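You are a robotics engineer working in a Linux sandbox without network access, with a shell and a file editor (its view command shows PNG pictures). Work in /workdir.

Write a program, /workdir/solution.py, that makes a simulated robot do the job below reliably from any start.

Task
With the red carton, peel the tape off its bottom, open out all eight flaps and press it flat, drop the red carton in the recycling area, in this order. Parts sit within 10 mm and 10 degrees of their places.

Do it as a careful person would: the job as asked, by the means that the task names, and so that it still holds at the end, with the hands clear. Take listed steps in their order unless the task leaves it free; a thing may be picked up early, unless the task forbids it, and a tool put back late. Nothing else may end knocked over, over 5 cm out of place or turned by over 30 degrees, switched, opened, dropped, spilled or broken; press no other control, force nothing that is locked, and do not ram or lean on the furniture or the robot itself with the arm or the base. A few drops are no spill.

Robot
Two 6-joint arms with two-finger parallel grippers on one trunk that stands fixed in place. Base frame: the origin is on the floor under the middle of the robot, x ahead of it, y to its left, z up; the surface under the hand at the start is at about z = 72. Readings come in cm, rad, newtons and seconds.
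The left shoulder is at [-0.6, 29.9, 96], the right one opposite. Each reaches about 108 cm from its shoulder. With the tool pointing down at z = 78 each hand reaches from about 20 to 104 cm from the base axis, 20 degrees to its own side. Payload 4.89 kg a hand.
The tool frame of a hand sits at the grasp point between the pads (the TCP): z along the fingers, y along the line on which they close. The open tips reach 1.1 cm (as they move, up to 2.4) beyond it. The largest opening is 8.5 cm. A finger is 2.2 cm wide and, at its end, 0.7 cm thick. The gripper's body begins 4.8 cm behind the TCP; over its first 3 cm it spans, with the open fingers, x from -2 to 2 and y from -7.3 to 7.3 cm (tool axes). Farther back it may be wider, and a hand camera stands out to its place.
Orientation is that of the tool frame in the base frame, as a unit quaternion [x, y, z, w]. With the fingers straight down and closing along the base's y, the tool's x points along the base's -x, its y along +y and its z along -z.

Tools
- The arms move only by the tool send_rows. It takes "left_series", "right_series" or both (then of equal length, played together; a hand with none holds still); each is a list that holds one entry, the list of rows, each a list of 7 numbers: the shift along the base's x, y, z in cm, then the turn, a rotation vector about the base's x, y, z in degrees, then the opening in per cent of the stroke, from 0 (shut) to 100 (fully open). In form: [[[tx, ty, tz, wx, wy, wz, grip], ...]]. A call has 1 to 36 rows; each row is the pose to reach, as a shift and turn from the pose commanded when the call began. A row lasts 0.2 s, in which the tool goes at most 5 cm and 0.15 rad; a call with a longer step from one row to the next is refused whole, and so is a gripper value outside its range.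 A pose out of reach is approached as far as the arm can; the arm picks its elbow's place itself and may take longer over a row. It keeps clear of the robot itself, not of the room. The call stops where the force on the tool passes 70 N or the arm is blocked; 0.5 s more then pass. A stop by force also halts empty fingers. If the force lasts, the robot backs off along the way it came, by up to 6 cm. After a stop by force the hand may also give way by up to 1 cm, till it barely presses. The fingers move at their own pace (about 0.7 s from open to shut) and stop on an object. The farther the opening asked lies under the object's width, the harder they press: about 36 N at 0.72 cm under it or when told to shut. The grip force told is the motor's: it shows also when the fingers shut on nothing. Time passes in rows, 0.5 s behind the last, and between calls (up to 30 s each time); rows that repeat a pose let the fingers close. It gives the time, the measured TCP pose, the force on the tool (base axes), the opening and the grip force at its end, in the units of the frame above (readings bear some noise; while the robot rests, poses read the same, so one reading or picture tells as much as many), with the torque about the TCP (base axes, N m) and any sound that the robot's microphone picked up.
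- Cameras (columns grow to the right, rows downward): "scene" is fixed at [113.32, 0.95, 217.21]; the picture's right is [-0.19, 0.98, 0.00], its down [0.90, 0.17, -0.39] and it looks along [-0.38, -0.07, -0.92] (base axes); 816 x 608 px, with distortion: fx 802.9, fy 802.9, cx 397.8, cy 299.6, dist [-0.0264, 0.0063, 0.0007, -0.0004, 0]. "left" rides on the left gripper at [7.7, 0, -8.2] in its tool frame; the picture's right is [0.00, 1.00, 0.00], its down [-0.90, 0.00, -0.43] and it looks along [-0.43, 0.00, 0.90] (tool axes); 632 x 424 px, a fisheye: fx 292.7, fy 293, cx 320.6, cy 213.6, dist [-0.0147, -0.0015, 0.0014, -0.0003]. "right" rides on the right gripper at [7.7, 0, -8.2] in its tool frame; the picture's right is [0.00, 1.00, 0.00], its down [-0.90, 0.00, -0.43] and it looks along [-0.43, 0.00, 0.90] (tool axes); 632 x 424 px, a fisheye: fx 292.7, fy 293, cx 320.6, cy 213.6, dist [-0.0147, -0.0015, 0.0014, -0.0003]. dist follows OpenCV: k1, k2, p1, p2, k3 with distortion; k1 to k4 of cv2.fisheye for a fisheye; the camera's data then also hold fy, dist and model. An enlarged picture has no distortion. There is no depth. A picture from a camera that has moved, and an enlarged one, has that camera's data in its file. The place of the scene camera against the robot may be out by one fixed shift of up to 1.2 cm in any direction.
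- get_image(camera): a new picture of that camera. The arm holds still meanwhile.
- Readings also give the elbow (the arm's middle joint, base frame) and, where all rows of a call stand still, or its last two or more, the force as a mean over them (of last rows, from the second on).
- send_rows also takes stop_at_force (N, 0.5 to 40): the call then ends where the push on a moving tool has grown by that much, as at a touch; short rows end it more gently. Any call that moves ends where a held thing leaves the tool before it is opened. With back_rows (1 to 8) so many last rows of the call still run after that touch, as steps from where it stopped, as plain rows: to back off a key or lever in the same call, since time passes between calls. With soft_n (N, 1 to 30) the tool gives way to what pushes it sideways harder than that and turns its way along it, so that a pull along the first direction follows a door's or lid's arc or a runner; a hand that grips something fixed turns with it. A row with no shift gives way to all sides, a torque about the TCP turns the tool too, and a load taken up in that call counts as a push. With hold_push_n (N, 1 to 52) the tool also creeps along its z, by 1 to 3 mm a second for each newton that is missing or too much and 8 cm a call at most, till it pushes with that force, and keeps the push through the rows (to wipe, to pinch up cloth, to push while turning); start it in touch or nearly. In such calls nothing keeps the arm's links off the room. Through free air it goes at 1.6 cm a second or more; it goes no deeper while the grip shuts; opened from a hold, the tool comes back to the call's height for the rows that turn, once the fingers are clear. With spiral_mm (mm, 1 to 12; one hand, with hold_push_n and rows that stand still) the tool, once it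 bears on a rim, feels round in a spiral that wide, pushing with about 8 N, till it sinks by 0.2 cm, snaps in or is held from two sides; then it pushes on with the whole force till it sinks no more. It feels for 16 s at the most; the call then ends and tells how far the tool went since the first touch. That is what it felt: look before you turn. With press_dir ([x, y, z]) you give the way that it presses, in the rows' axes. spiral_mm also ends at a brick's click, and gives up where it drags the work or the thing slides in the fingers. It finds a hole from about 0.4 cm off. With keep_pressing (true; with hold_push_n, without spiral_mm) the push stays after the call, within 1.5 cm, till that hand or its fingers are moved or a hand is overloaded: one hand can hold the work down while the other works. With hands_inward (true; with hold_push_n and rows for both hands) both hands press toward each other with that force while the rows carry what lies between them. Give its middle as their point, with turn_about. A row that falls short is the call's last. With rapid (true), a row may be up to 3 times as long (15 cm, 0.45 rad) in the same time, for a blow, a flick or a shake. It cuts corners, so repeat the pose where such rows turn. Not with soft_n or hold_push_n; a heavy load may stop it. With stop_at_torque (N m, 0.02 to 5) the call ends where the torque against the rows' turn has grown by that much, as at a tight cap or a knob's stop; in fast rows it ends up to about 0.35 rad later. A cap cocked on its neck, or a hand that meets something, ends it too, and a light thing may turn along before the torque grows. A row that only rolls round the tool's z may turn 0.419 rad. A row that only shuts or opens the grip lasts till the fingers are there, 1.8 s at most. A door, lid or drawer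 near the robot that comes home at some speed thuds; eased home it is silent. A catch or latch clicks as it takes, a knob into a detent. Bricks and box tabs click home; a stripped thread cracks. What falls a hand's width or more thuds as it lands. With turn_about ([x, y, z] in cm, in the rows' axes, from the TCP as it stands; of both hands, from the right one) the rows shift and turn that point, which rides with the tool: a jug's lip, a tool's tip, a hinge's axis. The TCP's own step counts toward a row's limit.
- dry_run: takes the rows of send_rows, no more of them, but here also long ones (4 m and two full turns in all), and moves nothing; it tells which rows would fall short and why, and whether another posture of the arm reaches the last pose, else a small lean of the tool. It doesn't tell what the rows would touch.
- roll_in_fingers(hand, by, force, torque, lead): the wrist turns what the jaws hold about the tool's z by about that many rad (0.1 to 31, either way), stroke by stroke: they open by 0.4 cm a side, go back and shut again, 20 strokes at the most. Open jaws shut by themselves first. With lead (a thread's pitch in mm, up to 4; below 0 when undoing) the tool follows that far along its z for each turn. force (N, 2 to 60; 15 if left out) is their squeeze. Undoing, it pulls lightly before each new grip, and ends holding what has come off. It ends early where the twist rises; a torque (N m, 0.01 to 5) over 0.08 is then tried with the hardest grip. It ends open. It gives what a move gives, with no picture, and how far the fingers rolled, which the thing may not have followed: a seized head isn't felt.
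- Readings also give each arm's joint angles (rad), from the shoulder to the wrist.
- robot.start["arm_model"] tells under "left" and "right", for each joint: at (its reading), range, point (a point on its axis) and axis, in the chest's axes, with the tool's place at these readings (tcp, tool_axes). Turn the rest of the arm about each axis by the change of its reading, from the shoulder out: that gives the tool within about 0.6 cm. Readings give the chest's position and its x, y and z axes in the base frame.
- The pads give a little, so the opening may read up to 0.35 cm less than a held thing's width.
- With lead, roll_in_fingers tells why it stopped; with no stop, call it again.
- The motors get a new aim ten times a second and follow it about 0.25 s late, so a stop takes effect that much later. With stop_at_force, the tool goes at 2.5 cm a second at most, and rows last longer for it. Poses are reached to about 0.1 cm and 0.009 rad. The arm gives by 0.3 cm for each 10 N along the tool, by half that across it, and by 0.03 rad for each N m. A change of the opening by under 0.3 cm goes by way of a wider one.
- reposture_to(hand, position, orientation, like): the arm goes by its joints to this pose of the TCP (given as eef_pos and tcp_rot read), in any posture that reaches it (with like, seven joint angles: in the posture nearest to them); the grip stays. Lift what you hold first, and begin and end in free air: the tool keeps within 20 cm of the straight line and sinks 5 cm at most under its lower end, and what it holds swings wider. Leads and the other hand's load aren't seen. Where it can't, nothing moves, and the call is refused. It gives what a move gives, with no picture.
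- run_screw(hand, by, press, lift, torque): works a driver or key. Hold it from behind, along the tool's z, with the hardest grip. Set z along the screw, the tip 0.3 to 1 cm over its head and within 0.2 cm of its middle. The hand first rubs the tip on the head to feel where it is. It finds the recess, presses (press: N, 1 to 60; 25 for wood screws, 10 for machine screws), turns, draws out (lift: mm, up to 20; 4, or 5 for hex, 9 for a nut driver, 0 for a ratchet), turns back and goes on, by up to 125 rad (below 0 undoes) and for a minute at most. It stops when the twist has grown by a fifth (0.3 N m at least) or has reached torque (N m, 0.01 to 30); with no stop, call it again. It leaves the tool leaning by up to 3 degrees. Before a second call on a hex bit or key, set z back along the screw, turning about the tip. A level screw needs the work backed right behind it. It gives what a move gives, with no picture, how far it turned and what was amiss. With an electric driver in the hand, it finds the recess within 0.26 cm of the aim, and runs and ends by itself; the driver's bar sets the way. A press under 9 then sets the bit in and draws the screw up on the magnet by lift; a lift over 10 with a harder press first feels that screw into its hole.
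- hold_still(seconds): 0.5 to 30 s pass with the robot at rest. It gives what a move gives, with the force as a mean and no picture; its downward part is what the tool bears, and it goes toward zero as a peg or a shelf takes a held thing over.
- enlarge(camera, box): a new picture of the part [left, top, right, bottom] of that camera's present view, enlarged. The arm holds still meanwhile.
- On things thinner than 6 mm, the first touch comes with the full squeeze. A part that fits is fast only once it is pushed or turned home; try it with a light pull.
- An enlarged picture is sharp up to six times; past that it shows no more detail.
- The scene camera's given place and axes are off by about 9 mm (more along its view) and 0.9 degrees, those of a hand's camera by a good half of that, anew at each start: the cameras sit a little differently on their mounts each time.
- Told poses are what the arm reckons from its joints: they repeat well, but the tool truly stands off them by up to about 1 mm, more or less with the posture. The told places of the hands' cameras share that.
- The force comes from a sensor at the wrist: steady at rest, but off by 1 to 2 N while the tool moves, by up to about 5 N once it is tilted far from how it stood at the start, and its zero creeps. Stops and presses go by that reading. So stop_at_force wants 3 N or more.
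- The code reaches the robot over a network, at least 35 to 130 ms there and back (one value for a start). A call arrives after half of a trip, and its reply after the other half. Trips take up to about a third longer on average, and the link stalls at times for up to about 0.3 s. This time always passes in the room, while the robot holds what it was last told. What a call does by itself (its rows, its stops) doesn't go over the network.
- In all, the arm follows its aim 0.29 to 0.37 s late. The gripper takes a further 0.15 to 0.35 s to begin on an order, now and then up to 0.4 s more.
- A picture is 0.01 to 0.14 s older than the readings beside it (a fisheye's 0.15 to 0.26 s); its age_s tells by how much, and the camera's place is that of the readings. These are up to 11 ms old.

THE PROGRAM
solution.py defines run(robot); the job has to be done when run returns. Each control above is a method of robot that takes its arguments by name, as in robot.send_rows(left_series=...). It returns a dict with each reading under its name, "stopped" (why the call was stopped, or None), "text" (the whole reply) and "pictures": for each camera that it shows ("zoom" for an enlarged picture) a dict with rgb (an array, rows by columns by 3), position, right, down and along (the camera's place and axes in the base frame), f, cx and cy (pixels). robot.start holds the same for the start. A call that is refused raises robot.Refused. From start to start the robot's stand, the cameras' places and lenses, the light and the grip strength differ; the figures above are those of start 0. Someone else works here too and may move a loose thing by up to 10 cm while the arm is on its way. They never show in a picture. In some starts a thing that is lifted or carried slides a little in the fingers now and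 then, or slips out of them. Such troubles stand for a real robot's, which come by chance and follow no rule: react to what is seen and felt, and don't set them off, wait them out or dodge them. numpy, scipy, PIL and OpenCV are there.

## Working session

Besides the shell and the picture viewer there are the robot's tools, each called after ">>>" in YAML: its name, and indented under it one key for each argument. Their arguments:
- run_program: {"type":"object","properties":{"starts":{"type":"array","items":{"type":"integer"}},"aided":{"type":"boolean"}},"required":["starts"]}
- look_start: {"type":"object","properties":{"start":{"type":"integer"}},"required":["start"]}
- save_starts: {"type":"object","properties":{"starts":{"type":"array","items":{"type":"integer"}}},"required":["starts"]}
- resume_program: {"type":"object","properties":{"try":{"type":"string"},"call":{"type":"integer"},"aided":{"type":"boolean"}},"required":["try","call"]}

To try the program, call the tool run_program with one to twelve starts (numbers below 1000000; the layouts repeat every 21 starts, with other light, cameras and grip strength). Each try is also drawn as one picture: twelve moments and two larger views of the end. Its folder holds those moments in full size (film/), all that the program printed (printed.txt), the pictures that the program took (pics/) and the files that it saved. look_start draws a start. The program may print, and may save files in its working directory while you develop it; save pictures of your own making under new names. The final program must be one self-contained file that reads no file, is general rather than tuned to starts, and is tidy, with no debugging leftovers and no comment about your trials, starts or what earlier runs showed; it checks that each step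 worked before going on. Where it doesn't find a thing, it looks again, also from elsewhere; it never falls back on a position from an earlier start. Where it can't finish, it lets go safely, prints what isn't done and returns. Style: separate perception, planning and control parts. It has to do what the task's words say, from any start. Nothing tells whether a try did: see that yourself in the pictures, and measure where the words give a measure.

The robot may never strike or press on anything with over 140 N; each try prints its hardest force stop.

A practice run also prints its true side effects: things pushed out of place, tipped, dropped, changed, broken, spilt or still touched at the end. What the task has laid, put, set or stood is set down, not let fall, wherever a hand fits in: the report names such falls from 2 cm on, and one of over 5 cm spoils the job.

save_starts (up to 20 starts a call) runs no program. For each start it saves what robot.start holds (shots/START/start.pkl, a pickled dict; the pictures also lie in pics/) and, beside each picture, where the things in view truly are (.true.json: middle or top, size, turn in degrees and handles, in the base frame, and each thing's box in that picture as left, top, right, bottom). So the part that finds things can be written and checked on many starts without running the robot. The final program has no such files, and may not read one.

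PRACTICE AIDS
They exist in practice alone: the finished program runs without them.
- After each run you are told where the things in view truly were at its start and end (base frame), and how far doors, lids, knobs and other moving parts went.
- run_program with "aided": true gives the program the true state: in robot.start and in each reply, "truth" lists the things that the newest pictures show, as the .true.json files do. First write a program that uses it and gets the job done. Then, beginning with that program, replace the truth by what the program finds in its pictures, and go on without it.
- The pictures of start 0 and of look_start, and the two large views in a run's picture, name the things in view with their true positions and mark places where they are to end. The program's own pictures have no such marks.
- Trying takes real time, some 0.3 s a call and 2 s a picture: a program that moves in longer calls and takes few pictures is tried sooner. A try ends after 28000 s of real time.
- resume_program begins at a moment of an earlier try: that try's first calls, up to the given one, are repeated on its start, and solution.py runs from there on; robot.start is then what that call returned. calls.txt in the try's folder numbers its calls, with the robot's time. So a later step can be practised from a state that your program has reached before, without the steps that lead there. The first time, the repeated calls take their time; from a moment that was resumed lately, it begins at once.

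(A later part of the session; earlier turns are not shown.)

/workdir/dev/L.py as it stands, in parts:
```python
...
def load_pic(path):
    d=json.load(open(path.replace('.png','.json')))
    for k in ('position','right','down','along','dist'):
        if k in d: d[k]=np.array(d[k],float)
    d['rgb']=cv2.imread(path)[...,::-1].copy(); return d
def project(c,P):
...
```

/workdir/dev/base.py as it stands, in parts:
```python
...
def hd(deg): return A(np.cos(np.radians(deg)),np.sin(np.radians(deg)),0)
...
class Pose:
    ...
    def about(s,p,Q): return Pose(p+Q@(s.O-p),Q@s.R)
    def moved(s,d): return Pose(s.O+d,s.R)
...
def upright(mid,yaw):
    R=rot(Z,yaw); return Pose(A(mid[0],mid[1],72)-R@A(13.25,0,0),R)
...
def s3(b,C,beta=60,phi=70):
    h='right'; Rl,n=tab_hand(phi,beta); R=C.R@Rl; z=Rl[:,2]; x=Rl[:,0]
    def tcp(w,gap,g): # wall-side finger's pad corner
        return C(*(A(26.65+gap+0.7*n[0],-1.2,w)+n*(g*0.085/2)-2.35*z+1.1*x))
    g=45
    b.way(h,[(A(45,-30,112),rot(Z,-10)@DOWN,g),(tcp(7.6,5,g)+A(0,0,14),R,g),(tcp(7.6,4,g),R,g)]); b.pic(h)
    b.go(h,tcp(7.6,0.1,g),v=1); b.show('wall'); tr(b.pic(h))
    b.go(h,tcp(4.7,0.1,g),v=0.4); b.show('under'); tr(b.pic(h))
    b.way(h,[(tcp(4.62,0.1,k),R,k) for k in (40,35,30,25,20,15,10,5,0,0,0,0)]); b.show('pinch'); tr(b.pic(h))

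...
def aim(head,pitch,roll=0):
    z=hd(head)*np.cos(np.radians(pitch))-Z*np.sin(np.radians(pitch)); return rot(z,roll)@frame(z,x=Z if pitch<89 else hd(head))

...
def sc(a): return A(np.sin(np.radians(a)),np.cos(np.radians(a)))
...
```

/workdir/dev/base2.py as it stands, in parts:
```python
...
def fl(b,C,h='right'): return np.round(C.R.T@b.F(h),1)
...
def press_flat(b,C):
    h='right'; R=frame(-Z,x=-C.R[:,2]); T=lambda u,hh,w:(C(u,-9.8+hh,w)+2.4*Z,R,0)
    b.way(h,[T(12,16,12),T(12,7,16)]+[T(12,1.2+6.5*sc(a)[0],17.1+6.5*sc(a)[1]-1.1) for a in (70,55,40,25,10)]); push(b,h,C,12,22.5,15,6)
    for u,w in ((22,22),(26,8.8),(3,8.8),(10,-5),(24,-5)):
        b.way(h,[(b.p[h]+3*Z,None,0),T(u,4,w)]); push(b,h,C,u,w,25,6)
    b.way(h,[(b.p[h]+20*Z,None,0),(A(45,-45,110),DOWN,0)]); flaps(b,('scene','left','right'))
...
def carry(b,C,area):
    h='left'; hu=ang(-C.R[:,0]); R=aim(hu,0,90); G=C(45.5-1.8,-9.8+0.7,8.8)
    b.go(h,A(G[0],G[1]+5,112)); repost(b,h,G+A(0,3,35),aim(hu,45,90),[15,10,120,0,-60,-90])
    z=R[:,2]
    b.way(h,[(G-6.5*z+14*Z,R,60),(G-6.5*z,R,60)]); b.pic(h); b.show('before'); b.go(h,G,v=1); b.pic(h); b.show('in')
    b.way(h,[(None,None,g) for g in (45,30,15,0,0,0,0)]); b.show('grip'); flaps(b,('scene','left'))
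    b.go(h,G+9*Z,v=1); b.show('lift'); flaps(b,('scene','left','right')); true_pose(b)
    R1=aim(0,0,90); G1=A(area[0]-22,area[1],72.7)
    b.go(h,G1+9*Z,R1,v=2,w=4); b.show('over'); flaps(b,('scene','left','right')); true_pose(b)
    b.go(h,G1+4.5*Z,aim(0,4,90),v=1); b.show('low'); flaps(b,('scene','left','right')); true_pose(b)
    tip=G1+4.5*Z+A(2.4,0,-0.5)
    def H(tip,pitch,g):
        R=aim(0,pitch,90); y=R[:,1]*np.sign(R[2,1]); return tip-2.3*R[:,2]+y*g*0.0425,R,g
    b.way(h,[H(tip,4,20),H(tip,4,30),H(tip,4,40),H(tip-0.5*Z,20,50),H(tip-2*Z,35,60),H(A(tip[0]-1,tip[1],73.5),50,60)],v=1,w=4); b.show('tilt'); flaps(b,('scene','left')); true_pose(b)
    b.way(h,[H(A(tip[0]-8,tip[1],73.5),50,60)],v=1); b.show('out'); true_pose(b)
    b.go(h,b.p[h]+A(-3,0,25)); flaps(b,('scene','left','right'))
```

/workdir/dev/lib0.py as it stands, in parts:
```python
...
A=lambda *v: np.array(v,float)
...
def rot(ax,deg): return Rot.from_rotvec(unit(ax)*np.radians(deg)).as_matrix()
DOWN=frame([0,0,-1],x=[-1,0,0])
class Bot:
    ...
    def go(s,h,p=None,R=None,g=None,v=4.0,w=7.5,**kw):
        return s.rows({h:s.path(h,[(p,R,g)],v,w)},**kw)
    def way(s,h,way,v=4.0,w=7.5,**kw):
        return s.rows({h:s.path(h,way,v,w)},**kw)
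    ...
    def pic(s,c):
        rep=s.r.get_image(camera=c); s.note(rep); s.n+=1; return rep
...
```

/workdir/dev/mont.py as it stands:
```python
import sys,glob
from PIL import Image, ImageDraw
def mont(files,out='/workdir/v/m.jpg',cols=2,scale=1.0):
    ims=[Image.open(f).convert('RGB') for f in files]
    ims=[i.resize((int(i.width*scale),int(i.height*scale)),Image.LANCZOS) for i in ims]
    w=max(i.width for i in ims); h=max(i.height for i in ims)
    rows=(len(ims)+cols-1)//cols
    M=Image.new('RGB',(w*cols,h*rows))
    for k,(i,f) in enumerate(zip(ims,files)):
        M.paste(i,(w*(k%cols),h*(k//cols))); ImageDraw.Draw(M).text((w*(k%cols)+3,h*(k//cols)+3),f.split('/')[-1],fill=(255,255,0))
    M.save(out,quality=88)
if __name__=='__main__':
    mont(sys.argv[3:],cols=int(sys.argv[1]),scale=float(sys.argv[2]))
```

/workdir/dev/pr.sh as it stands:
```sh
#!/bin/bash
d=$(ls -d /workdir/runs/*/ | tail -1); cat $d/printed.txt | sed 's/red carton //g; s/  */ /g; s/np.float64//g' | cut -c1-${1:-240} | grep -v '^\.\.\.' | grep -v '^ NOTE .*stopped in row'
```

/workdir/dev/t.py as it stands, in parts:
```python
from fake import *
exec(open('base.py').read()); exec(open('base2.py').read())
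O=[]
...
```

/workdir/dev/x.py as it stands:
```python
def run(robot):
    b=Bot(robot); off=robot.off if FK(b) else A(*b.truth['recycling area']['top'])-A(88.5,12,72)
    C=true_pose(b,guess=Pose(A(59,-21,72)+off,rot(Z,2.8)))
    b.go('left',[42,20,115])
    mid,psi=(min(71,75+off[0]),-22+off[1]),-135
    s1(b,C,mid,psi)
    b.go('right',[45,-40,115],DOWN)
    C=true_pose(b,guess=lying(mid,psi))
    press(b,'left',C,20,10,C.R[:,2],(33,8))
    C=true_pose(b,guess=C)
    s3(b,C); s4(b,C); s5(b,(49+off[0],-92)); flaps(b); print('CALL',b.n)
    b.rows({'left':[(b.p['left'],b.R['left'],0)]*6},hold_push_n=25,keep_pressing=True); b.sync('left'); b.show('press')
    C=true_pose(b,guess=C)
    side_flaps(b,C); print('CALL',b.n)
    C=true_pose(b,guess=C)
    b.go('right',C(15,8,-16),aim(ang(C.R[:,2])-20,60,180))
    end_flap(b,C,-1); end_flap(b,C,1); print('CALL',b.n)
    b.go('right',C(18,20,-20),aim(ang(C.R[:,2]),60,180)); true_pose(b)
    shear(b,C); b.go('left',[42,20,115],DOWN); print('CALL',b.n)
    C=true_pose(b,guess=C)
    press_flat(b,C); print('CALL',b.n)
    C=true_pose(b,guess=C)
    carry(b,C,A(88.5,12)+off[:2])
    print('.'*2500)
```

View /workdir/start0/pics/000_scene.png

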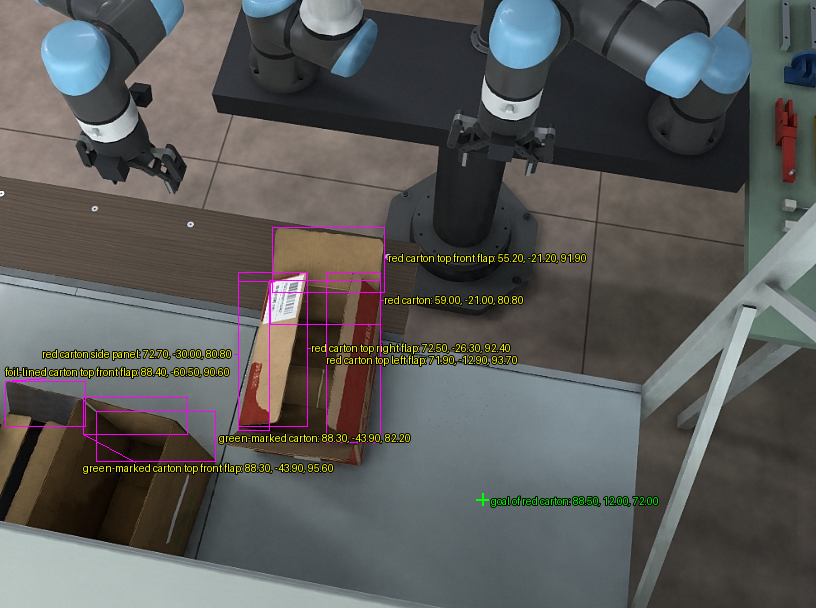

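```bash
cd /workdir/dev; python3 - <<'E'
s=open('base.py').read()
s=s.replace("b.way(h,[(A(45,-30,112),rot(Z,-10)@DOWN,g),(tcp(7.6,5,g)+A(0,0,14),R,g),(tcp(7.6,4,g),R,g)]); b.pic(h)",
"b.way(h,[(tcp(-8,7,g)+A(0,0,10),R,g),(tcp(0,5,g)+A(0,0,1),R,g),(tcp(7.6,4,g),R,g)]); b.pic(h)")
open('base.py','w').write(s)
s=open('base2.py').read()
s=s.replace("for u,w in ((22,22),(26,8.8),(3,8.8),(10,-5),(24,-5)):","for u,w in ((22,22),(26,8.8),(8,8.8),(12,-5),(24,-5)):")
s=s.replace("b.way(h,[(G-6.5*z+14*Z,R,60),(G-6.5*z,R,60)]);","b.way(h,[(G-5.5*z+14*Z,R,60),(G-5.5*z,R,60)],w=5);")
s=s.replace("b.go(h,G1+4.5*Z,aim(0,4,90),v=1)","b.go(h,G1+4.5*Z,aim(0,12,90),v=1)")
s=s.replace("[H(tip,4,20),H(tip,4,30),H(tip,4,40),H(tip-0.5*Z,20,50)","[H(tip,12,10),H(tip,14,20),H(tip,16,30),H(tip-0.5*Z,25,45)")
open('base2.py','w').write(s)
E
cat lib0.py base.py base2.py x.py > ../solution.py; time python3 fake.py 0 1 2 2>&1 | grep -E '!!|START|CALL'
```

```text
START 0
CALL 48
CALL 70
  !! call 47 r q[-12  49 125 226  73 -13] err0.000 dq0.37 s0.90 rtab=3(cam) rself=4(fore/w3)
  !! call 48 r q[-23  46 131 226  64 -21] err0.000 dq0.01 s0.90 rtab=3(cam) rself=5(fore/w3)
  !! call 51 r q[ -16   35  125  151   36 -101] err0.000 dq0.26 s0.59 rtab=3(cam) rself=4(fore/w3)
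  !! call 52 r q[ -24   25  137  144   38 -113] err0.000 dq0.02 s0.59 rtab=3(cam)
CALL 87
CALL 92
CALL 114
  !! call 79 l q[ 18  53 136  99 -63 -90] err0.000 dq0.28 s0.89 lself=6(fore/w3) lplate=3(w3)
  !! call 84 l q[  23   44  108   49 -112  -85] err0.000 dq0.06 s0.92 ltab=1(body)
  !! call 85 l q[  19   46   81  -14 -102  -75] err0.000 dq0.10 s0.93 ltab=1(body)
START 1
CALL 48
CALL 70
  !! call 47 r q[  2  50 122 226  83  -5] err0.000 dq0.34 s0.96 rtab=3(cam) rself=4(fore/w3)
  !! call 48 r q[ -9  46 131 230  74 -12] err0.000 dq0.01 s0.96 rtab=3(cam) rself=5(fore/w3)
  !! call 51 r q[ -5  39 125 171  36 -81] err0.000 dq0.26 s0.59 rtab=3(cam) rself=4(fore/w3)
  !! call 52 r q[-10  30 138 168  36 -90] err0.000 dq0.02 s0.59 rtab=3(cam)
CALL 87
CALL 92
CALL 114
  !! call 79 l q[ -5  58 146 114 -40 -90] err0.000 dq0.37 s0.64 lself=5(fore/w3) lplate=2(w3)
  !! call 80 l q[  4  54 138 102 -49 -90] err0.000 dq0.04 s0.66 ltab=5(cam) lplate=2(w3)
  !! call 84 l q[  11   38  126   61 -101  -88] err0.000 dq0.05 s0.98 ltab=1(body)
  !! call 85 l q[  9  36 100  -4 -96 -83] err0.000 dq0.10 s0.98 ltab=1(body)
START 2
CALL 48
CALL 70
  !! call 47 r q[-12  49 124 226  73 -13] err0.000 dq0.37 s0.90 rtab=3(cam) rself=4(fore/w3)
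  !! call 48 r q[-23  46 131 226  64 -21] err0.000 dq0.01 s0.90 rtab=3(cam) rself=5(fore/w3)
  !! call 51 r q[ -16   35  125  151   36 -101] err0.000 dq0.26 s0.59 rtab=3(cam) rself=4(fore/w3)
  !! call 52 r q[ -24   25  136  144   38 -113] err0.000 dq0.02 s0.59 rtab=3(cam)
CALL 87
CALL 92
CALL 114
  !! call 79 l q[ 18  53 136  99 -63 -90] err0.000 dq0.28 s0.89 lself=6(fore/w3) lplate=3(w3)
  !! call 84 l q[  21   47  101   45 -110  -86] err0.000 dq0.06 s0.94 ltab=1(body)
  !! call 85 l q[  17   51   71  -19 -101  -77] err0.000 dq0.10 s0.94 ltab=1(body)
real	0m7.619s
user	0m7.726s
sys	0m0.070s
```

>>> run_program:
  starts: [0]
  aided: true

```text
start 0: the program ran to its end; ended at 220 s after 158 calls; force stops 0; side effects: none; picture: runs/019_start0/film.png
truly, at the start (base frame, cm): red carton middle [59.0, -21.0, 80.8], turned -87.0 degrees; recycling area top [88.5, 12.0, 72.0], turned -90.0 degrees; red carton top right flap middle [72.5, -26.3, 92.4], turned to 51.2 degrees (shut 90.0, open 0.0); red carton top front flap middle [55.2, -21.2, 91.9], turned to -53.3 degrees (shut 90.0, open 0.0); green-marked carton top front flap middle [88.3, -43.9, 95.6], turned to -1.0 degrees (shut 90.0, open 0.0); red carton top left flap middle [71.9, -12.9, 93.7], turned to 27.4 degrees (shut 90.0, open 0.0); red carton side panel middle [72.7, -30.0, 80.8], turned to -0.0 degrees (shut 0.0, open 88.0); foil-lined carton top front flap middle [88.4, -60.5, 90.6], turned to -35.0 degrees (shut 90.0, open 0.0); green-marked carton middle [88.3, -43.9, 82.2], turned -93.0 degrees
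truly, at the end (base frame, cm): red carton middle [25.6, 45.8, 9.8], turned -152.0 degrees; recycling area top [88.5, 12.0, 72.0], turned -90.0 degrees
truly, parts that move: red carton top right flap turns from 90 (shut) to 0 (open) degrees: 51.2 at the start, 51.2 to 56.5 on the way, 56.4 at the end; red carton top front flap turns from 90 (shut) to 0 (open) degrees: -53.3 at the start, -59.7 to -0.2 on the way, -0.2 at the end; green-marked carton top front flap turns from 90 (shut) to 0 (open) degrees: -1 at the start, -1 to -1 on the way, -1 at the end; red carton top left flap turns from 90 (shut) to 0 (open) degrees: 27.4 at the start, -89.8 to 35.2 on the way, -89.8 at the end; red carton side panel turns from 0 (shut) to 88 (open) degrees: -0 at the start, -0 to -0 on the way, -0 at the end; foil-lined carton top front flap turns from 90 (shut) to 0 (open) degrees: -35 at the start, -35 to -35 on the way, -35 at the end; red carton far side panel turns from 0 (shut) to 88 (open) degrees: 0 at the start, 0 to 0 on the way, -0 at the end; red carton top back flap turns from 90 (shut) to 0 (open) degrees: -28.7 at the start, -28.9 to -24 on the way, -24 at the end
......................................................................................................................................................................................................................................................................................................................................................................................................................................................................................................................................................................................................................................................................................................................................................................................................................................................................................................................................................................................................................................................................................................................................................................................................................................................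.............................................................................................................................................................................................................................................................................................................................................................................................................................................................................................................................................................................................................................................................................................................................................................................................................................................................................................................................................................................................................................................................................................................................................................................................................................................................................................................................................
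```

```bash
cd /workdir; dev/pr.sh | head -40
```

```text
 c[59.0, -21.0, 80.8] yaw-87.0 tilt0 side_panel=-0 top_front=-53 top_left=27 top_right=51
 pose [ 58.99 -21.02 72. ] u [1. 0.05 0. ] w [0. 0. 1.] mid [ 72.22 -20.36 80.8 ] psi -180.0
[4] flap held t=8.1 L p[ 41.95 19.98 114.99] F[-0.1 0.7 0.8] M[-0.1 -0.04 0.02] w8.53 gf0 R p[ 71.77 -10.68 95.05] F[-0.3 -1.6 3.4] M[0.07 0.04 0.02] w0.29 gf31
[5] turned t=14.5 L p[ 41.96 19.98 114.98] F[-0.6 0.4 0.3] M[-0.05 -0.08 0. ] w8.53 gf0 R p[ 51.1 -41.85 95.04] F[1.1 1.5 1.1] M[ 0.54 -0.23 -0.07] w0.31 gf31
 bottom_front=90 bottom_right=90 end_panel=-0 far_side_panel=0 c[62.5, -34.7, 81.3] yaw19.0 tilt54 tape c[48.2, -18.2, 97.8] yaw17.0 tilt54 side_panel=0 tape_length=24 top_back=-28 top_front=-60 top_left=35 top_right=55
 pose [ 62.77 -27.59 76.19] u [-0.53 0.51 0.68] w [-0.03 -0.81 0.59] mid [ 55.51 -27.9 90.34] psi 87.9
[8] tipped t=23.4 L p[ 41.91 19.98 115. ] F[-0.5 0.5 0.9] M[-0.07 -0.08 0.01] w8.53 gf0 R p[ 77.1 -15.83 98.2 ] F[ 1.5 -1.2 23.7] M[ 1.47 1.38 -0.03] w0.36 gf30
 bottom_front=90 bottom_right=90 end_panel=0 far_side_panel=-0 c[67.8, -18.7, 78.5] yaw134.0 tilt90 tape c[52.9, -7.7, 98.6] yaw134.0 tilt90 side_panel=-0 tape_length=24 top_back=-24 top_front=-0 top_left=-90 top_right=56
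 pose [ 61.55 -24.86 78.56] u [-0.46 0.49 0.74] w [ 0.72 0.7 -0.01] mid [ 61.73 -12.28 88.28] psi -135.8
 NOTE ['heard: thud, thud, thud, thud']
 c[25.6, 45.8, 9.8] yaw-152.0 tilt90
[15] press t=39.4 L p[ 67.06 -16.37 88.49] F[0.1 1.5 0.2] M[-0.21 0.01 0.02] w0.00 gf28 R p[ 44.99 -39.94 115. ] F[ 0.2 -0.4 -0.2] M[0.07 0.06 0. ] w5.07 gf0
 c[25.6, 45.8, 9.8] yaw-152.0 tilt90
[19] wall t=45.0 L p[ 67.06 -16.36 87. ] F[-1.5 0.3 0.6] M[-0.04 -0.22 0.02] w0.00 gf28 R p[ 57.83 -11.99 82.12] F[ 0.3 1.2 -0.3] M[-0.15 0.04 -0.02] w3.87 gf0
 c[25.6, 45.8, 9.8] yaw-152.0 tilt90
[21] under t=47.4 L p[ 67.05 -16.36 86.99] F[-0.8 0.5 0.7] M[-0.06 -0.14 0.01] w0.00 gf29 R p[ 55.75 -13.98 82.08] F[0.9 1.3 0.1] M[-0.1 0.15 -0.07] w3.87 gf0
 c[25.6, 45.8, 9.8] yaw-152.0 tilt90
[23] pinch t=50.6 L p[ 67.05 -16.36 86.99] F[-0.8 0.4 1. ] M[-0.04 -0.13 0. ] w0.00 gf28 R p[ 57.4 -13.27 82.12] F[-0.2 0.9 -0.3] M[-0.1 -0.01 0. ] w0.00 gf29
 c[25.6, 45.8, 9.8] yaw-152.0 tilt90
tab up [25] p(29.03 3.72) pull 0.8 at 202 v-0.8 Mz -0.04 | hold u0.8 w-0.5 N0.5 w0.00
a1=40 [26] p(31.73 2.27) pull 0.4 at 135 v-1.4 Mz -0.01 | hold u1.2 w-0.2 N0.6 w0.00
a1=80 [27] p(33.13 -0.64) pull 0.1 at 135 v-1.0 Mz 0.01 | hold u1.3 w-0.2 N0.8 w0.00
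a1=120 [28] p(32.33 -4.14) pull 0.3 at 243 v-1.6 Mz 0.00 | hold u0.3 w-0.4 N0.9 w0.00
a1=155 [29] p(30.03 -6.31) pull 0.8 at 338 v-1.2 Mz 0.00 | hold u0.1 w-0.1 N-0.2 w0.00
a1=190 [30] p(26.96 -6.89) pull 0.9 at 351 v-0.8 Mz 0.03 | hold u0.8 w-0.3 N-0.2 w0.00
 
s=3.00 [33] p(23.46 -9.87) pull 0.6 at 6 v-1.4 Mz 0.02 | hold u0.6 w0.7 N1.1 w0.00
s=6.00 [34] p(19.96 -12.83) pull 0.6 at 354 v-1.2 Mz 0.01 | hold u0.8 w-0.6 N1.3 w0.00
 
s=9.00 [36] p(16.40 -15.80) pull 0.8 at 345 v-1.0 Mz 0.02 | hold u1.2 w0.6 N1.1 w0.00
s=12.00 [37] p(12.90 -18.73) pull 0.8 at 322 v-1.4 Mz 0.01 | hold u1.3 w0.6 N0.8 w0.00
 
s=15.00 [39] p(9.35 -21.73) pull 0.7 at 342 v-1.1 Mz 0.01 | hold u0.8 w0.4 N0.7 w0.00
s=18.00 [40] p(5.82 -24.64) pull 0.6 at 346 v-1.0 Mz 0.03 | hold u-0.1 w-0.4 N0.8 w0.00
 
s=21.00 [42] p(2.30 -27.59) pull 1.1 at 349 v-1.5 Mz 0.02 | hold u0.1 w-0.6 N1.2 w0.00
s=24.00 [43] p(-1.17 -30.56) pull 0.8 at 345 v-1.1 Mz 0.04 | hold u0.7 w-0.6 N0.8 w0.00
 
s=27.00 [45] p(-4.72 -33.54) pull 0.9 at 347 v-1.1 Mz 0.04 | hold u0.4 w0.0 N0.7 w0.00
s=30.00 [46] p(-8.23 -36.50) pull 0.9 at 347 v-1.3 Mz 0.03 | hold u0.2 w0.2 N1.0 w0.00
```

View /workdir/runs/019_start0/film.png

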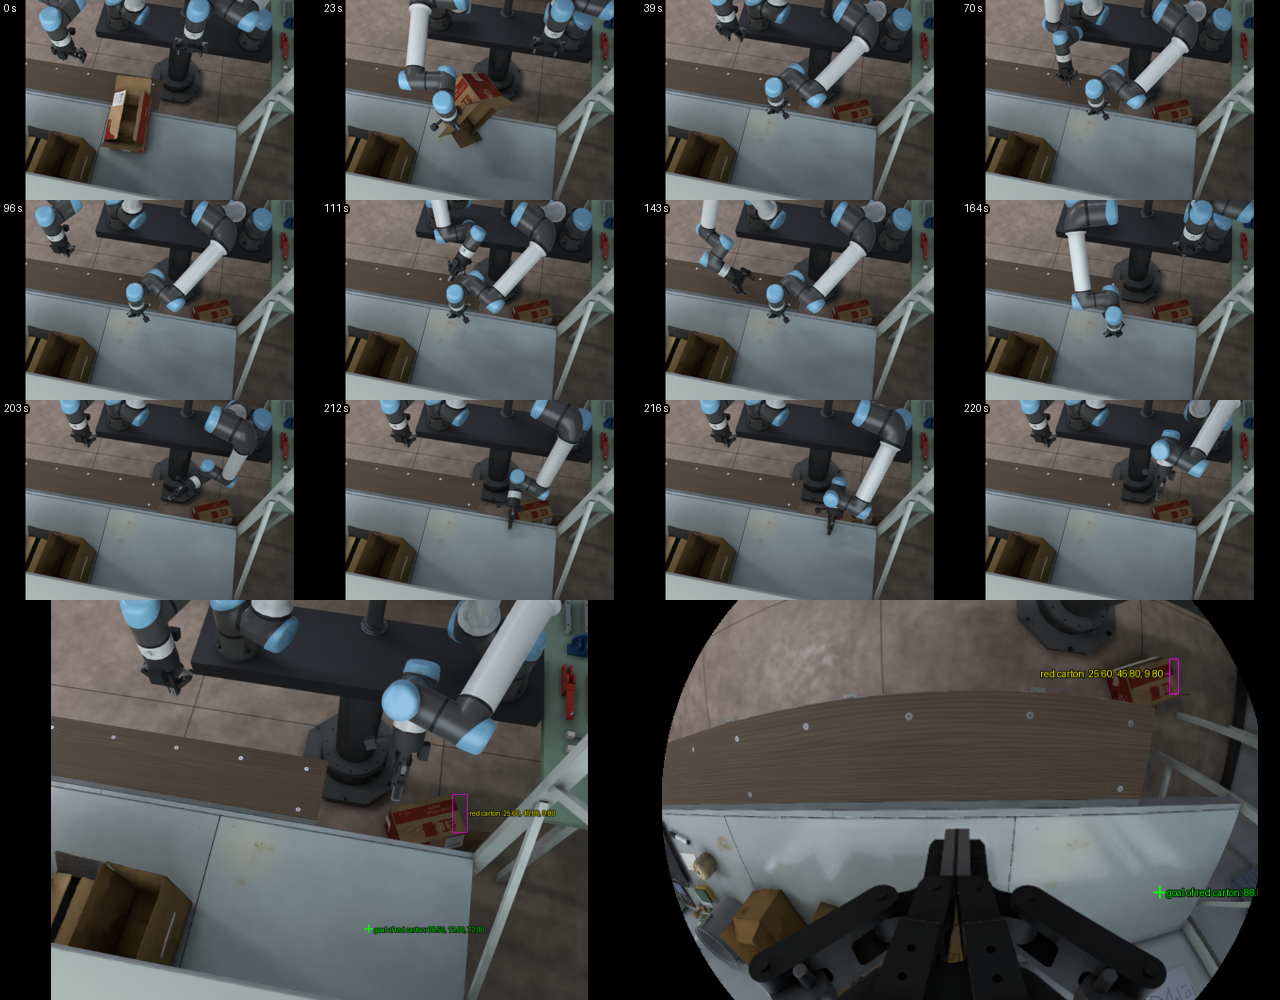

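```bash
cd /workdir; ls runs/019_start0/pics | head -20; head -12 runs/019_start0/calls.txt | cut -c1-250; ls runs/019_start0/film; python3 dev/mont.py 2 0.8 runs/019_start0/pics/00[0-9]_scene.png
```

```text
000_left.json
000_left.png
000_right.json
000_right.png
000_scene.json
000_scene.png
001_scene.json
001_scene.png
008_scene.json
008_scene.png
012_scene.json
012_scene.png
017_scene.json
017_scene.png
021_scene.json
021_scene.png
023_right.json
023_right.png
026_right.json
026_right.png
1 0.1 s get_image
2 1.8 s send_rows
3 5.1 s send_rows
4 8.1 s send_rows
5 14.5 s send_rows
6 14.5 s get_image
7 22.5 s send_rows
8 23.4 s send_rows
9 23.5 s get_image
10 25.0 s send_rows
11 26.7 s send_rows
12 31.0 s send_rows
00_0s.png
01_23s.png
02_39s.png
03_70s.png
04_96s.png
05_111s.png
06_143s.png
07_164s.png
08_203s.png
09_212s.png
10_216s.png
11_220s.png
```

View /workdir/v/m.jpg

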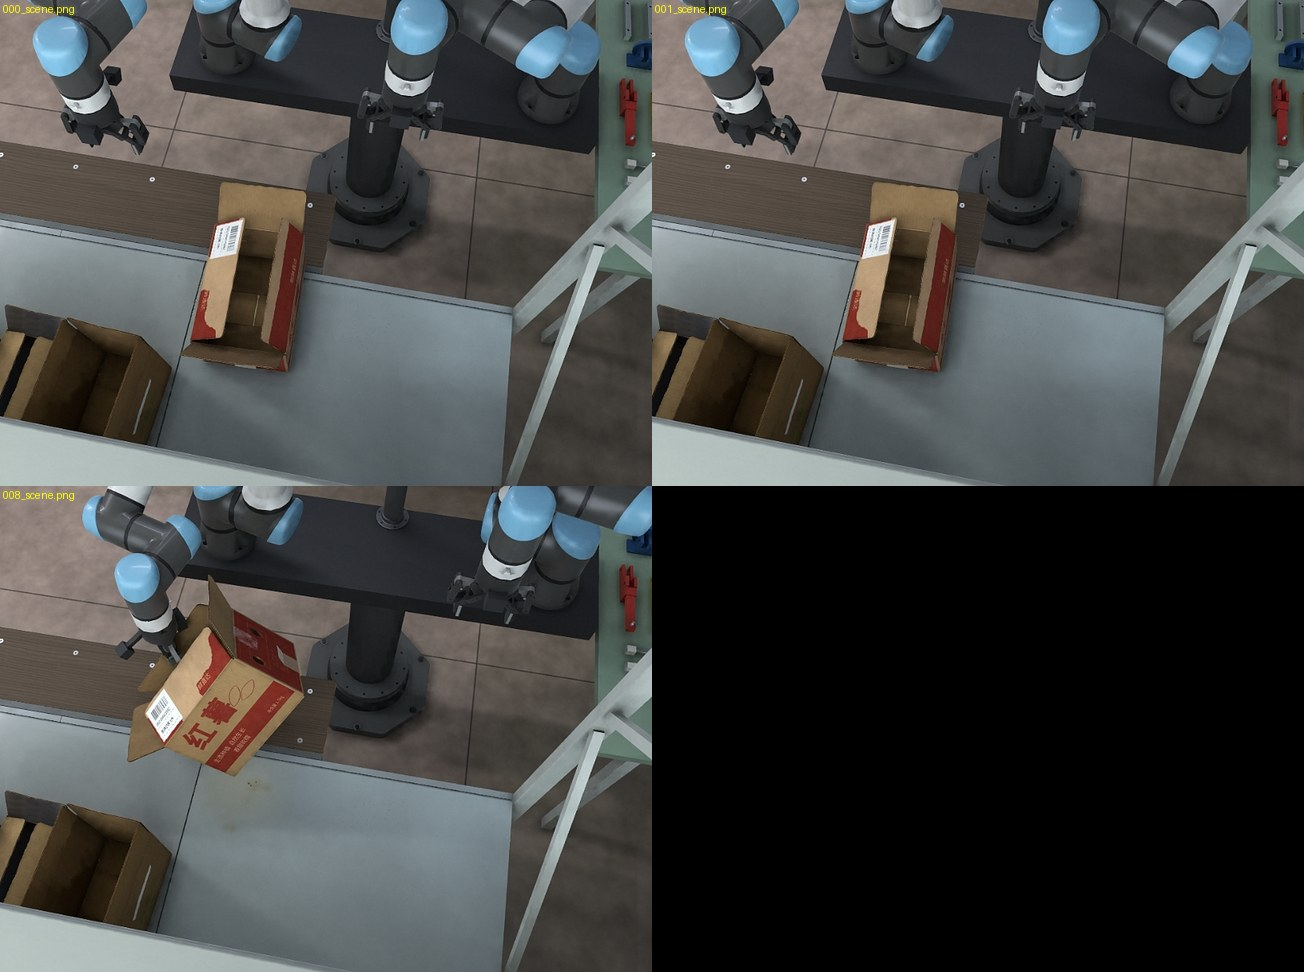

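```bash
cd /workdir; python3 - <<'E'
import json,glob
T={}
for s in (0,3,6,9,12,21,24,27,30,33):
    for f in glob.glob(f'shots/{s}/pics/*.true.json'):
        for t in json.load(open(f))['things']:
            T.setdefault(t['name'],(s,{k:v for k,v in t.items() if k not in('box','name')}))
for k,v in sorted(T.items()): print(k,v)
E
```

```text
foil-lined carton top front flap (0, {'centre': [88.4, -60.5, 90.6], 'handles': [[87.0, -60.4, 92.4]], 'moves': 'turns', 'axis': [0.06, 1.0, 0.0], 'pivot': [90.4, -60.6, 87.7], 'now': -35.0, 'shut_open': [90.0, 0.0]})
green-marked carton (0, {'centre': [88.3, -43.9, 82.2], 'size': [15.3, 0.3, 19.2], 'yaw': -93.0, 'tilt': 0, 'foot_top_z': [72.5, 91.8]})
green-marked carton top front flap (0, {'centre': [88.3, -43.9, 95.6], 'handles': [[88.2, -43.9, 98.3]], 'moves': 'turns', 'axis': [0.06, 1.0, 0.0], 'pivot': [88.3, -43.9, 91.8], 'now': -1.0, 'shut_open': [90.0, 0.0]})
recycling area (0, {'top': [88.5, 12.0, 72.0], 'size': [52.0, 50.0], 'yaw': -90.0})
red carton (0, {'centre': [59.0, -21.0, 80.8], 'size': [19.0, 0.3, 16.5], 'yaw': -87.0, 'tilt': 0, 'foot_top_z': [72.5, 89.1]})
red carton bottom front flap (3, {'centre': [63.8, -20.8, 72.5], 'handles': [[67.3, -20.6, 72.5]], 'moves': 'turns', 'axis': [0.05, -1.0, 0.0], 'pivot': [59.0, -21.0, 72.5], 'now': 89.9, 'shut_open': [90.0, 0.0]})
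red carton bottom right flap (3, {'centre': [72.5, -25.2, 72.2], 'handles': [[72.3, -21.7, 72.2]], 'moves': 'turns', 'axis': [1.0, 0.05, 0.0], 'pivot': [72.7, -30.0, 72.2], 'now': 90.2, 'shut_open': [90.0, 0.0]})
red carton end panel (6, {'centre': [85.5, -19.7, 80.7], 'moves': 'turns', 'axis': [0.0, 0.0, 1.0], 'pivot': [85.8, -29.2, 80.7], 'now': 0.0, 'shut_open': [0.0, 88.0]})
red carton far side panel (3, {'centre': [71.8, -10.7, 80.8], 'moves': 'turns', 'axis': [0.0, 0.0, 1.0], 'pivot': [58.7, -11.5, 80.7], 'now': 0.0, 'shut_open': [0.0, 88.0]})
red carton side panel (0, {'centre': [72.7, -30.0, 80.8], 'handles': [[72.7, -30.0, 87.4]], 'moves': 'turns', 'axis': [0.0, 0.0, 1.0], 'pivot': [59.6, -30.5, 80.7], 'now': -0.0, 'shut_open': [0.0, 88.0]})
red carton tape length (6, {'centre': [72.2, -20.4, 72.0], 'moves': 'turns', 'axis': [0.05, -1.0, 0.0], 'pivot': [74.2, -20.3, 72.0], 'now': 0.4, 'shut_open': [0.0, 165.0]})
red carton top back flap (6, {'centre': [87.8, -19.6, 93.3], 'handles': [[89.5, -19.6, 96.4]], 'moves': 'turns', 'axis': [0.05, -1.0, 0.0], 'pivot': [85.5, -19.7, 89.1], 'now': -28.7, 'shut_open': [90.0, 0.0]})
red carton top front flap (0, {'centre': [55.2, -21.2, 91.9], 'handles': [[52.3, -21.3, 94.1]], 'moves': 'turns', 'axis': [-0.05, 1.0, 0.0], 'pivot': [59.0, -21.0, 89.1], 'now': -53.3, 'shut_open': [90.0, 0.0]})
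red carton top left flap (0, {'centre': [71.9, -12.9, 93.7], 'handles': [[71.9, -14.6, 96.8]], 'moves': 'turns', 'axis': [1.0, 0.05, 0.0], 'pivot': [71.8, -10.7, 89.4], 'now': 27.4, 'shut_open': [90.0, 0.0]})
red carton top right flap (0, {'centre': [72.5, -26.3, 92.4], 'handles': [[72.4, -23.5, 94.7]], 'moves': 'turns', 'axis': [-1.0, -0.05, 0.0], 'pivot': [72.7, -30.0, 89.4], 'now': 51.2, 'shut_open': [90.0, 0.0]})
```

```bash
cd /workdir; python3 dev/mont.py 3 0.65 shots/{1,2,3,4,5,6}/pics/000_scene.png
```

```text
(no output)
```

View /workdir/v/m.jpg

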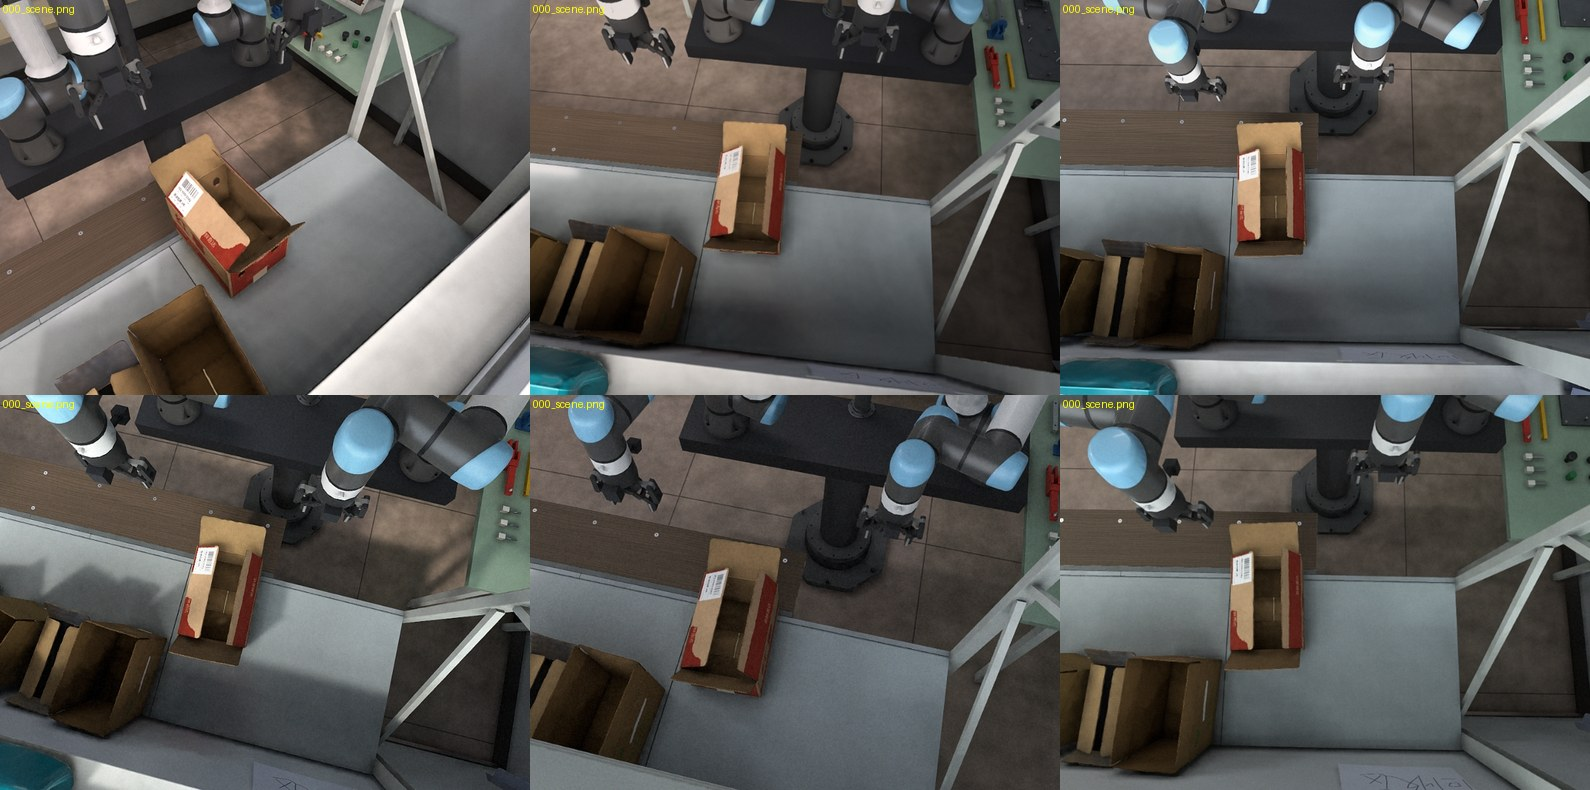

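```bash
cd /workdir/dev; cat > t.py <<'E'
from L import *
from PIL import Image, ImageDraw
ims=[]
for s,cam in ((0,'scene'),(3,'scene'),(6,'scene'),(9,'scene'),(12,'scene'),(21,'scene')):
    c=load_pic(f'/workdir/shots/{s}/pics/000_{cam}.png'); im=Image.fromarray(c['rgb']).resize((816*2,608*2),Image.BICUBIC); d=ImageDraw.Draw(im)
    R=rot([0,0,1],-3); O=A(88.3,-43.9,72)
    P=lambda u,v,w:tuple(2*project(c,O+R@A(u,v,w))+0.5)
    for a,col in ((0,'cyan'),(30,'yellow'),(60,'magenta')):
        s_,c_=np.sin(np.radians(a))*7.6,np.cos(np.radians(a))*7.6
        d.line([P(0,7.8,20),P(0,7.8+s_,20+c_),P(21,7.8+s_,20+c_),P(21,7.8,20)],fill=col)
    d.line([P(0,7.8,0),P(0,7.8,20),P(0,-7.8,20),P(0,-7.8,27.4),P(0,7.8,27.4),P(0,7.8,20),P(21,7.8,20)],fill='lime')
    x,y=P(8,4,20); im=im.crop((int(x-250),int(y-220),int(x+250),int(y+220))); im.save(f'/workdir/v/t{len(ims)}.png'); ims.append(f'/workdir/v/t{len(ims)}.png')
from mont import mont; mont(ims,cols=3)
E
python3 t.py
```

```text
(no output)
```

View /workdir/v/m.jpg

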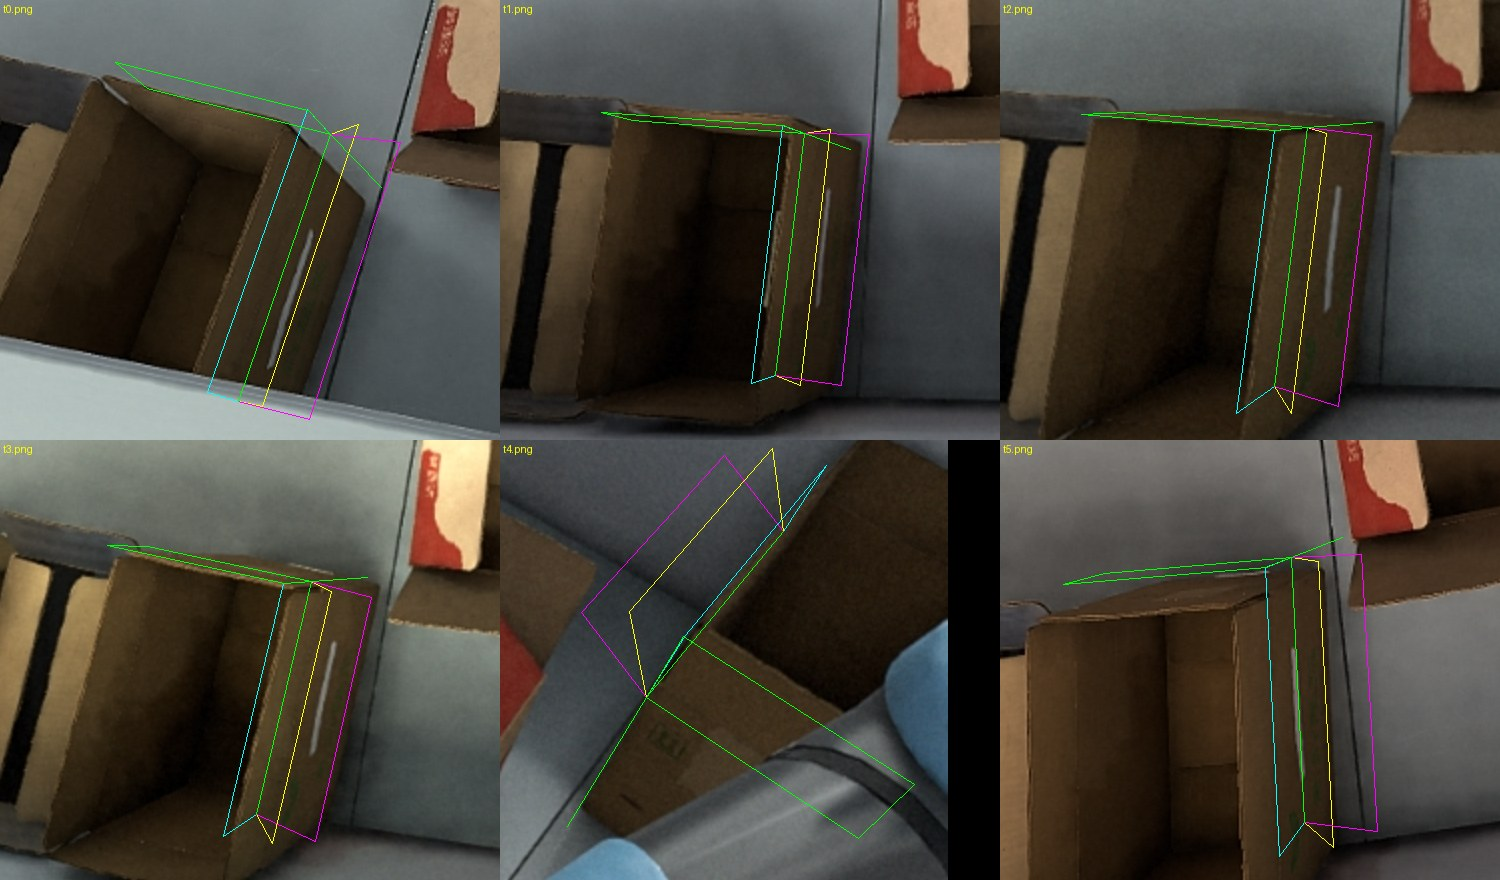

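```bash
cd /workdir/dev; cat > t.py <<'E'
from L import *
exec(open('base.py').read())
def pts(fl=(51,0,-60,-30)):
    P=[]; t=np.linspace(0,1,9)
    for u in (-0.15,26.65):
        for v in np.linspace(-9.8,9.8,7):
            for w in np.linspace(0,17.4,5): P.append((u,v,w))
    for v in np.linspace(-9.5,9.5,9):
        for k in (0.5,1):
            s,c=sc(fl[2]); P.append((9.5*k*s,v,17.1+9.5*k*c)); s,c=sc(fl[3]); P.append((26.5-9.5*k*s,v,17.1+9.5*k*c))
    for u in np.linspace(0,26.5,7):
        s,c=sc(fl[0]); P.append((u,-9.65+9.5*s,17.4+9.5*c))
    return np.array(P)
P=pts(); lo,hi=A(88,-120,72),A(113,-36,99.5)
def clr(C):
    Q=C.O+P@C.R.T; return np.linalg.norm(Q-np.clip(Q,lo,hi),axis=1).min()
for psi in (-125,-135,-145):
    print('psi',psi,'x',list(range(63,76,2)))
    for y in range(-24,-11,2):
        row=[]
        for x in range(63,76,2):
            m1=A(x,y)+18.5*hd(psi)[:2]; C1=upright(m1,psi-90)
            a=min(clr(C1.about(C1(0,-9.8,0),rot(C1.R[:,0],t))) for t in np.linspace(48,90,8))
            Ch=C1.about(C1(0,-9.8,0),rot(C1.R[:,0],48)); e=C1(13.25,-9.8,0)
            b=min(clr(Ch.about(e,rot(Z,-t)).moved(1.5*Z)) for t in np.linspace(0,90,19))
            row.append('%4.1f/%4.1f'%(a,b))
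        print(y,*row)
E
python3 t.py
```

```text
psi -125 x [63, 65, 67, 69, 71, 73, 75]
-24  5.9/ 3.6  4.2/ 1.8  2.6/ 0.0  1.0/ 0.0  0.0/ 0.0  0.0/ 0.0  0.0/ 0.0
-22  7.0/ 4.0  5.4/ 2.0  3.8/ 0.5  2.1/ 0.0  0.7/ 0.0  0.0/ 0.0  0.0/ 0.0
-20  8.2/ 4.6  6.5/ 2.6  4.9/ 0.7  3.3/ 0.0  1.7/ 0.0  0.6/ 0.0  0.6/ 0.0
-18  9.3/ 5.2  7.7/ 3.4  6.1/ 1.4  4.4/ 0.3  3.0/ 0.0  2.0/ 0.0  1.9/ 0.0
-16 10.5/ 5.8  8.9/ 4.1  7.2/ 2.4  5.7/ 0.4  4.4/ 0.0  3.6/ 0.0  3.6/ 0.0
-14 11.6/ 6.7 10.0/ 4.9  8.5/ 3.2  7.1/ 1.6  6.0/ 0.2  5.5/ 0.0  5.5/ 0.0
-12 12.9/ 7.6 11.3/ 6.0  9.9/ 4.2  8.7/ 2.7  7.8/ 1.0  7.4/ 0.3  7.4/ 0.0
psi -135 x [63, 65, 67, 69, 71, 73, 75]
-24  4.7/ 5.0  3.3/ 3.1  1.9/ 1.1  0.6/ 0.0  0.0/ 0.0  0.0/ 0.0  0.0/ 0.0
-22  6.1/ 5.3  4.7/ 3.5  3.3/ 1.7  1.9/ 0.0  0.5/ 0.0  0.0/ 0.0  0.0/ 0.0
-20  7.5/ 5.9  6.1/ 4.0  4.7/ 2.2  3.3/ 0.5  1.9/ 0.0  0.5/ 0.0  0.0/ 0.0
-18  8.9/ 6.6  7.5/ 4.7  6.1/ 2.8  4.7/ 1.4  3.3/ 0.0  1.9/ 0.0  0.5/ 0.0
-16 10.3/ 7.3  8.9/ 5.6  7.5/ 3.7  6.1/ 1.9  4.7/ 0.7  3.3/ 0.0  2.2/ 0.0
-14 11.8/ 8.2 10.3/ 6.4  8.9/ 4.7  7.5/ 3.0  6.1/ 1.4  4.8/ 0.1  3.7/ 0.0
-12 13.2/ 9.1 11.8/ 7.4 10.3/ 5.7  8.9/ 4.2  7.6/ 2.4  6.4/ 1.3  5.5/ 0.0
psi -145 x [63, 65, 67, 69, 71, 73, 75]
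-24  2.7/ 6.7  1.5/ 4.7  0.4/ 2.7  0.0/ 0.7  0.0/ 0.0  0.0/ 0.0  0.0/ 0.0
-22  4.3/ 6.7  3.2/ 4.7  2.0/ 2.7  0.9/ 0.9  0.0/ 0.0  0.0/ 0.0  0.0/ 0.0
-20  6.0/ 7.2  4.8/ 5.4  3.7/ 3.5  2.5/ 1.6  1.4/ 0.4  0.3/ 0.0  0.0/ 0.0
-18  7.6/ 7.9  6.5/ 6.0  5.3/ 4.3  4.2/ 2.5  3.0/ 0.6  1.9/ 0.0  0.7/ 0.0
-16  9.2/ 8.7  8.1/ 6.9  7.0/ 5.1  5.8/ 3.4  4.7/ 1.7  3.5/ 0.3  2.4/ 0.0
-14 10.9/ 9.5  9.7/ 7.8  8.6/ 6.2  7.4/ 4.4  6.3/ 2.9  5.2/ 1.2  4.0/ 0.4
-12 12.5/10.6 11.4/ 8.8 10.2/ 7.2  9.1/ 5.6  7.9/ 3.9  6.8/ 2.6  5.7/ 0.9
```

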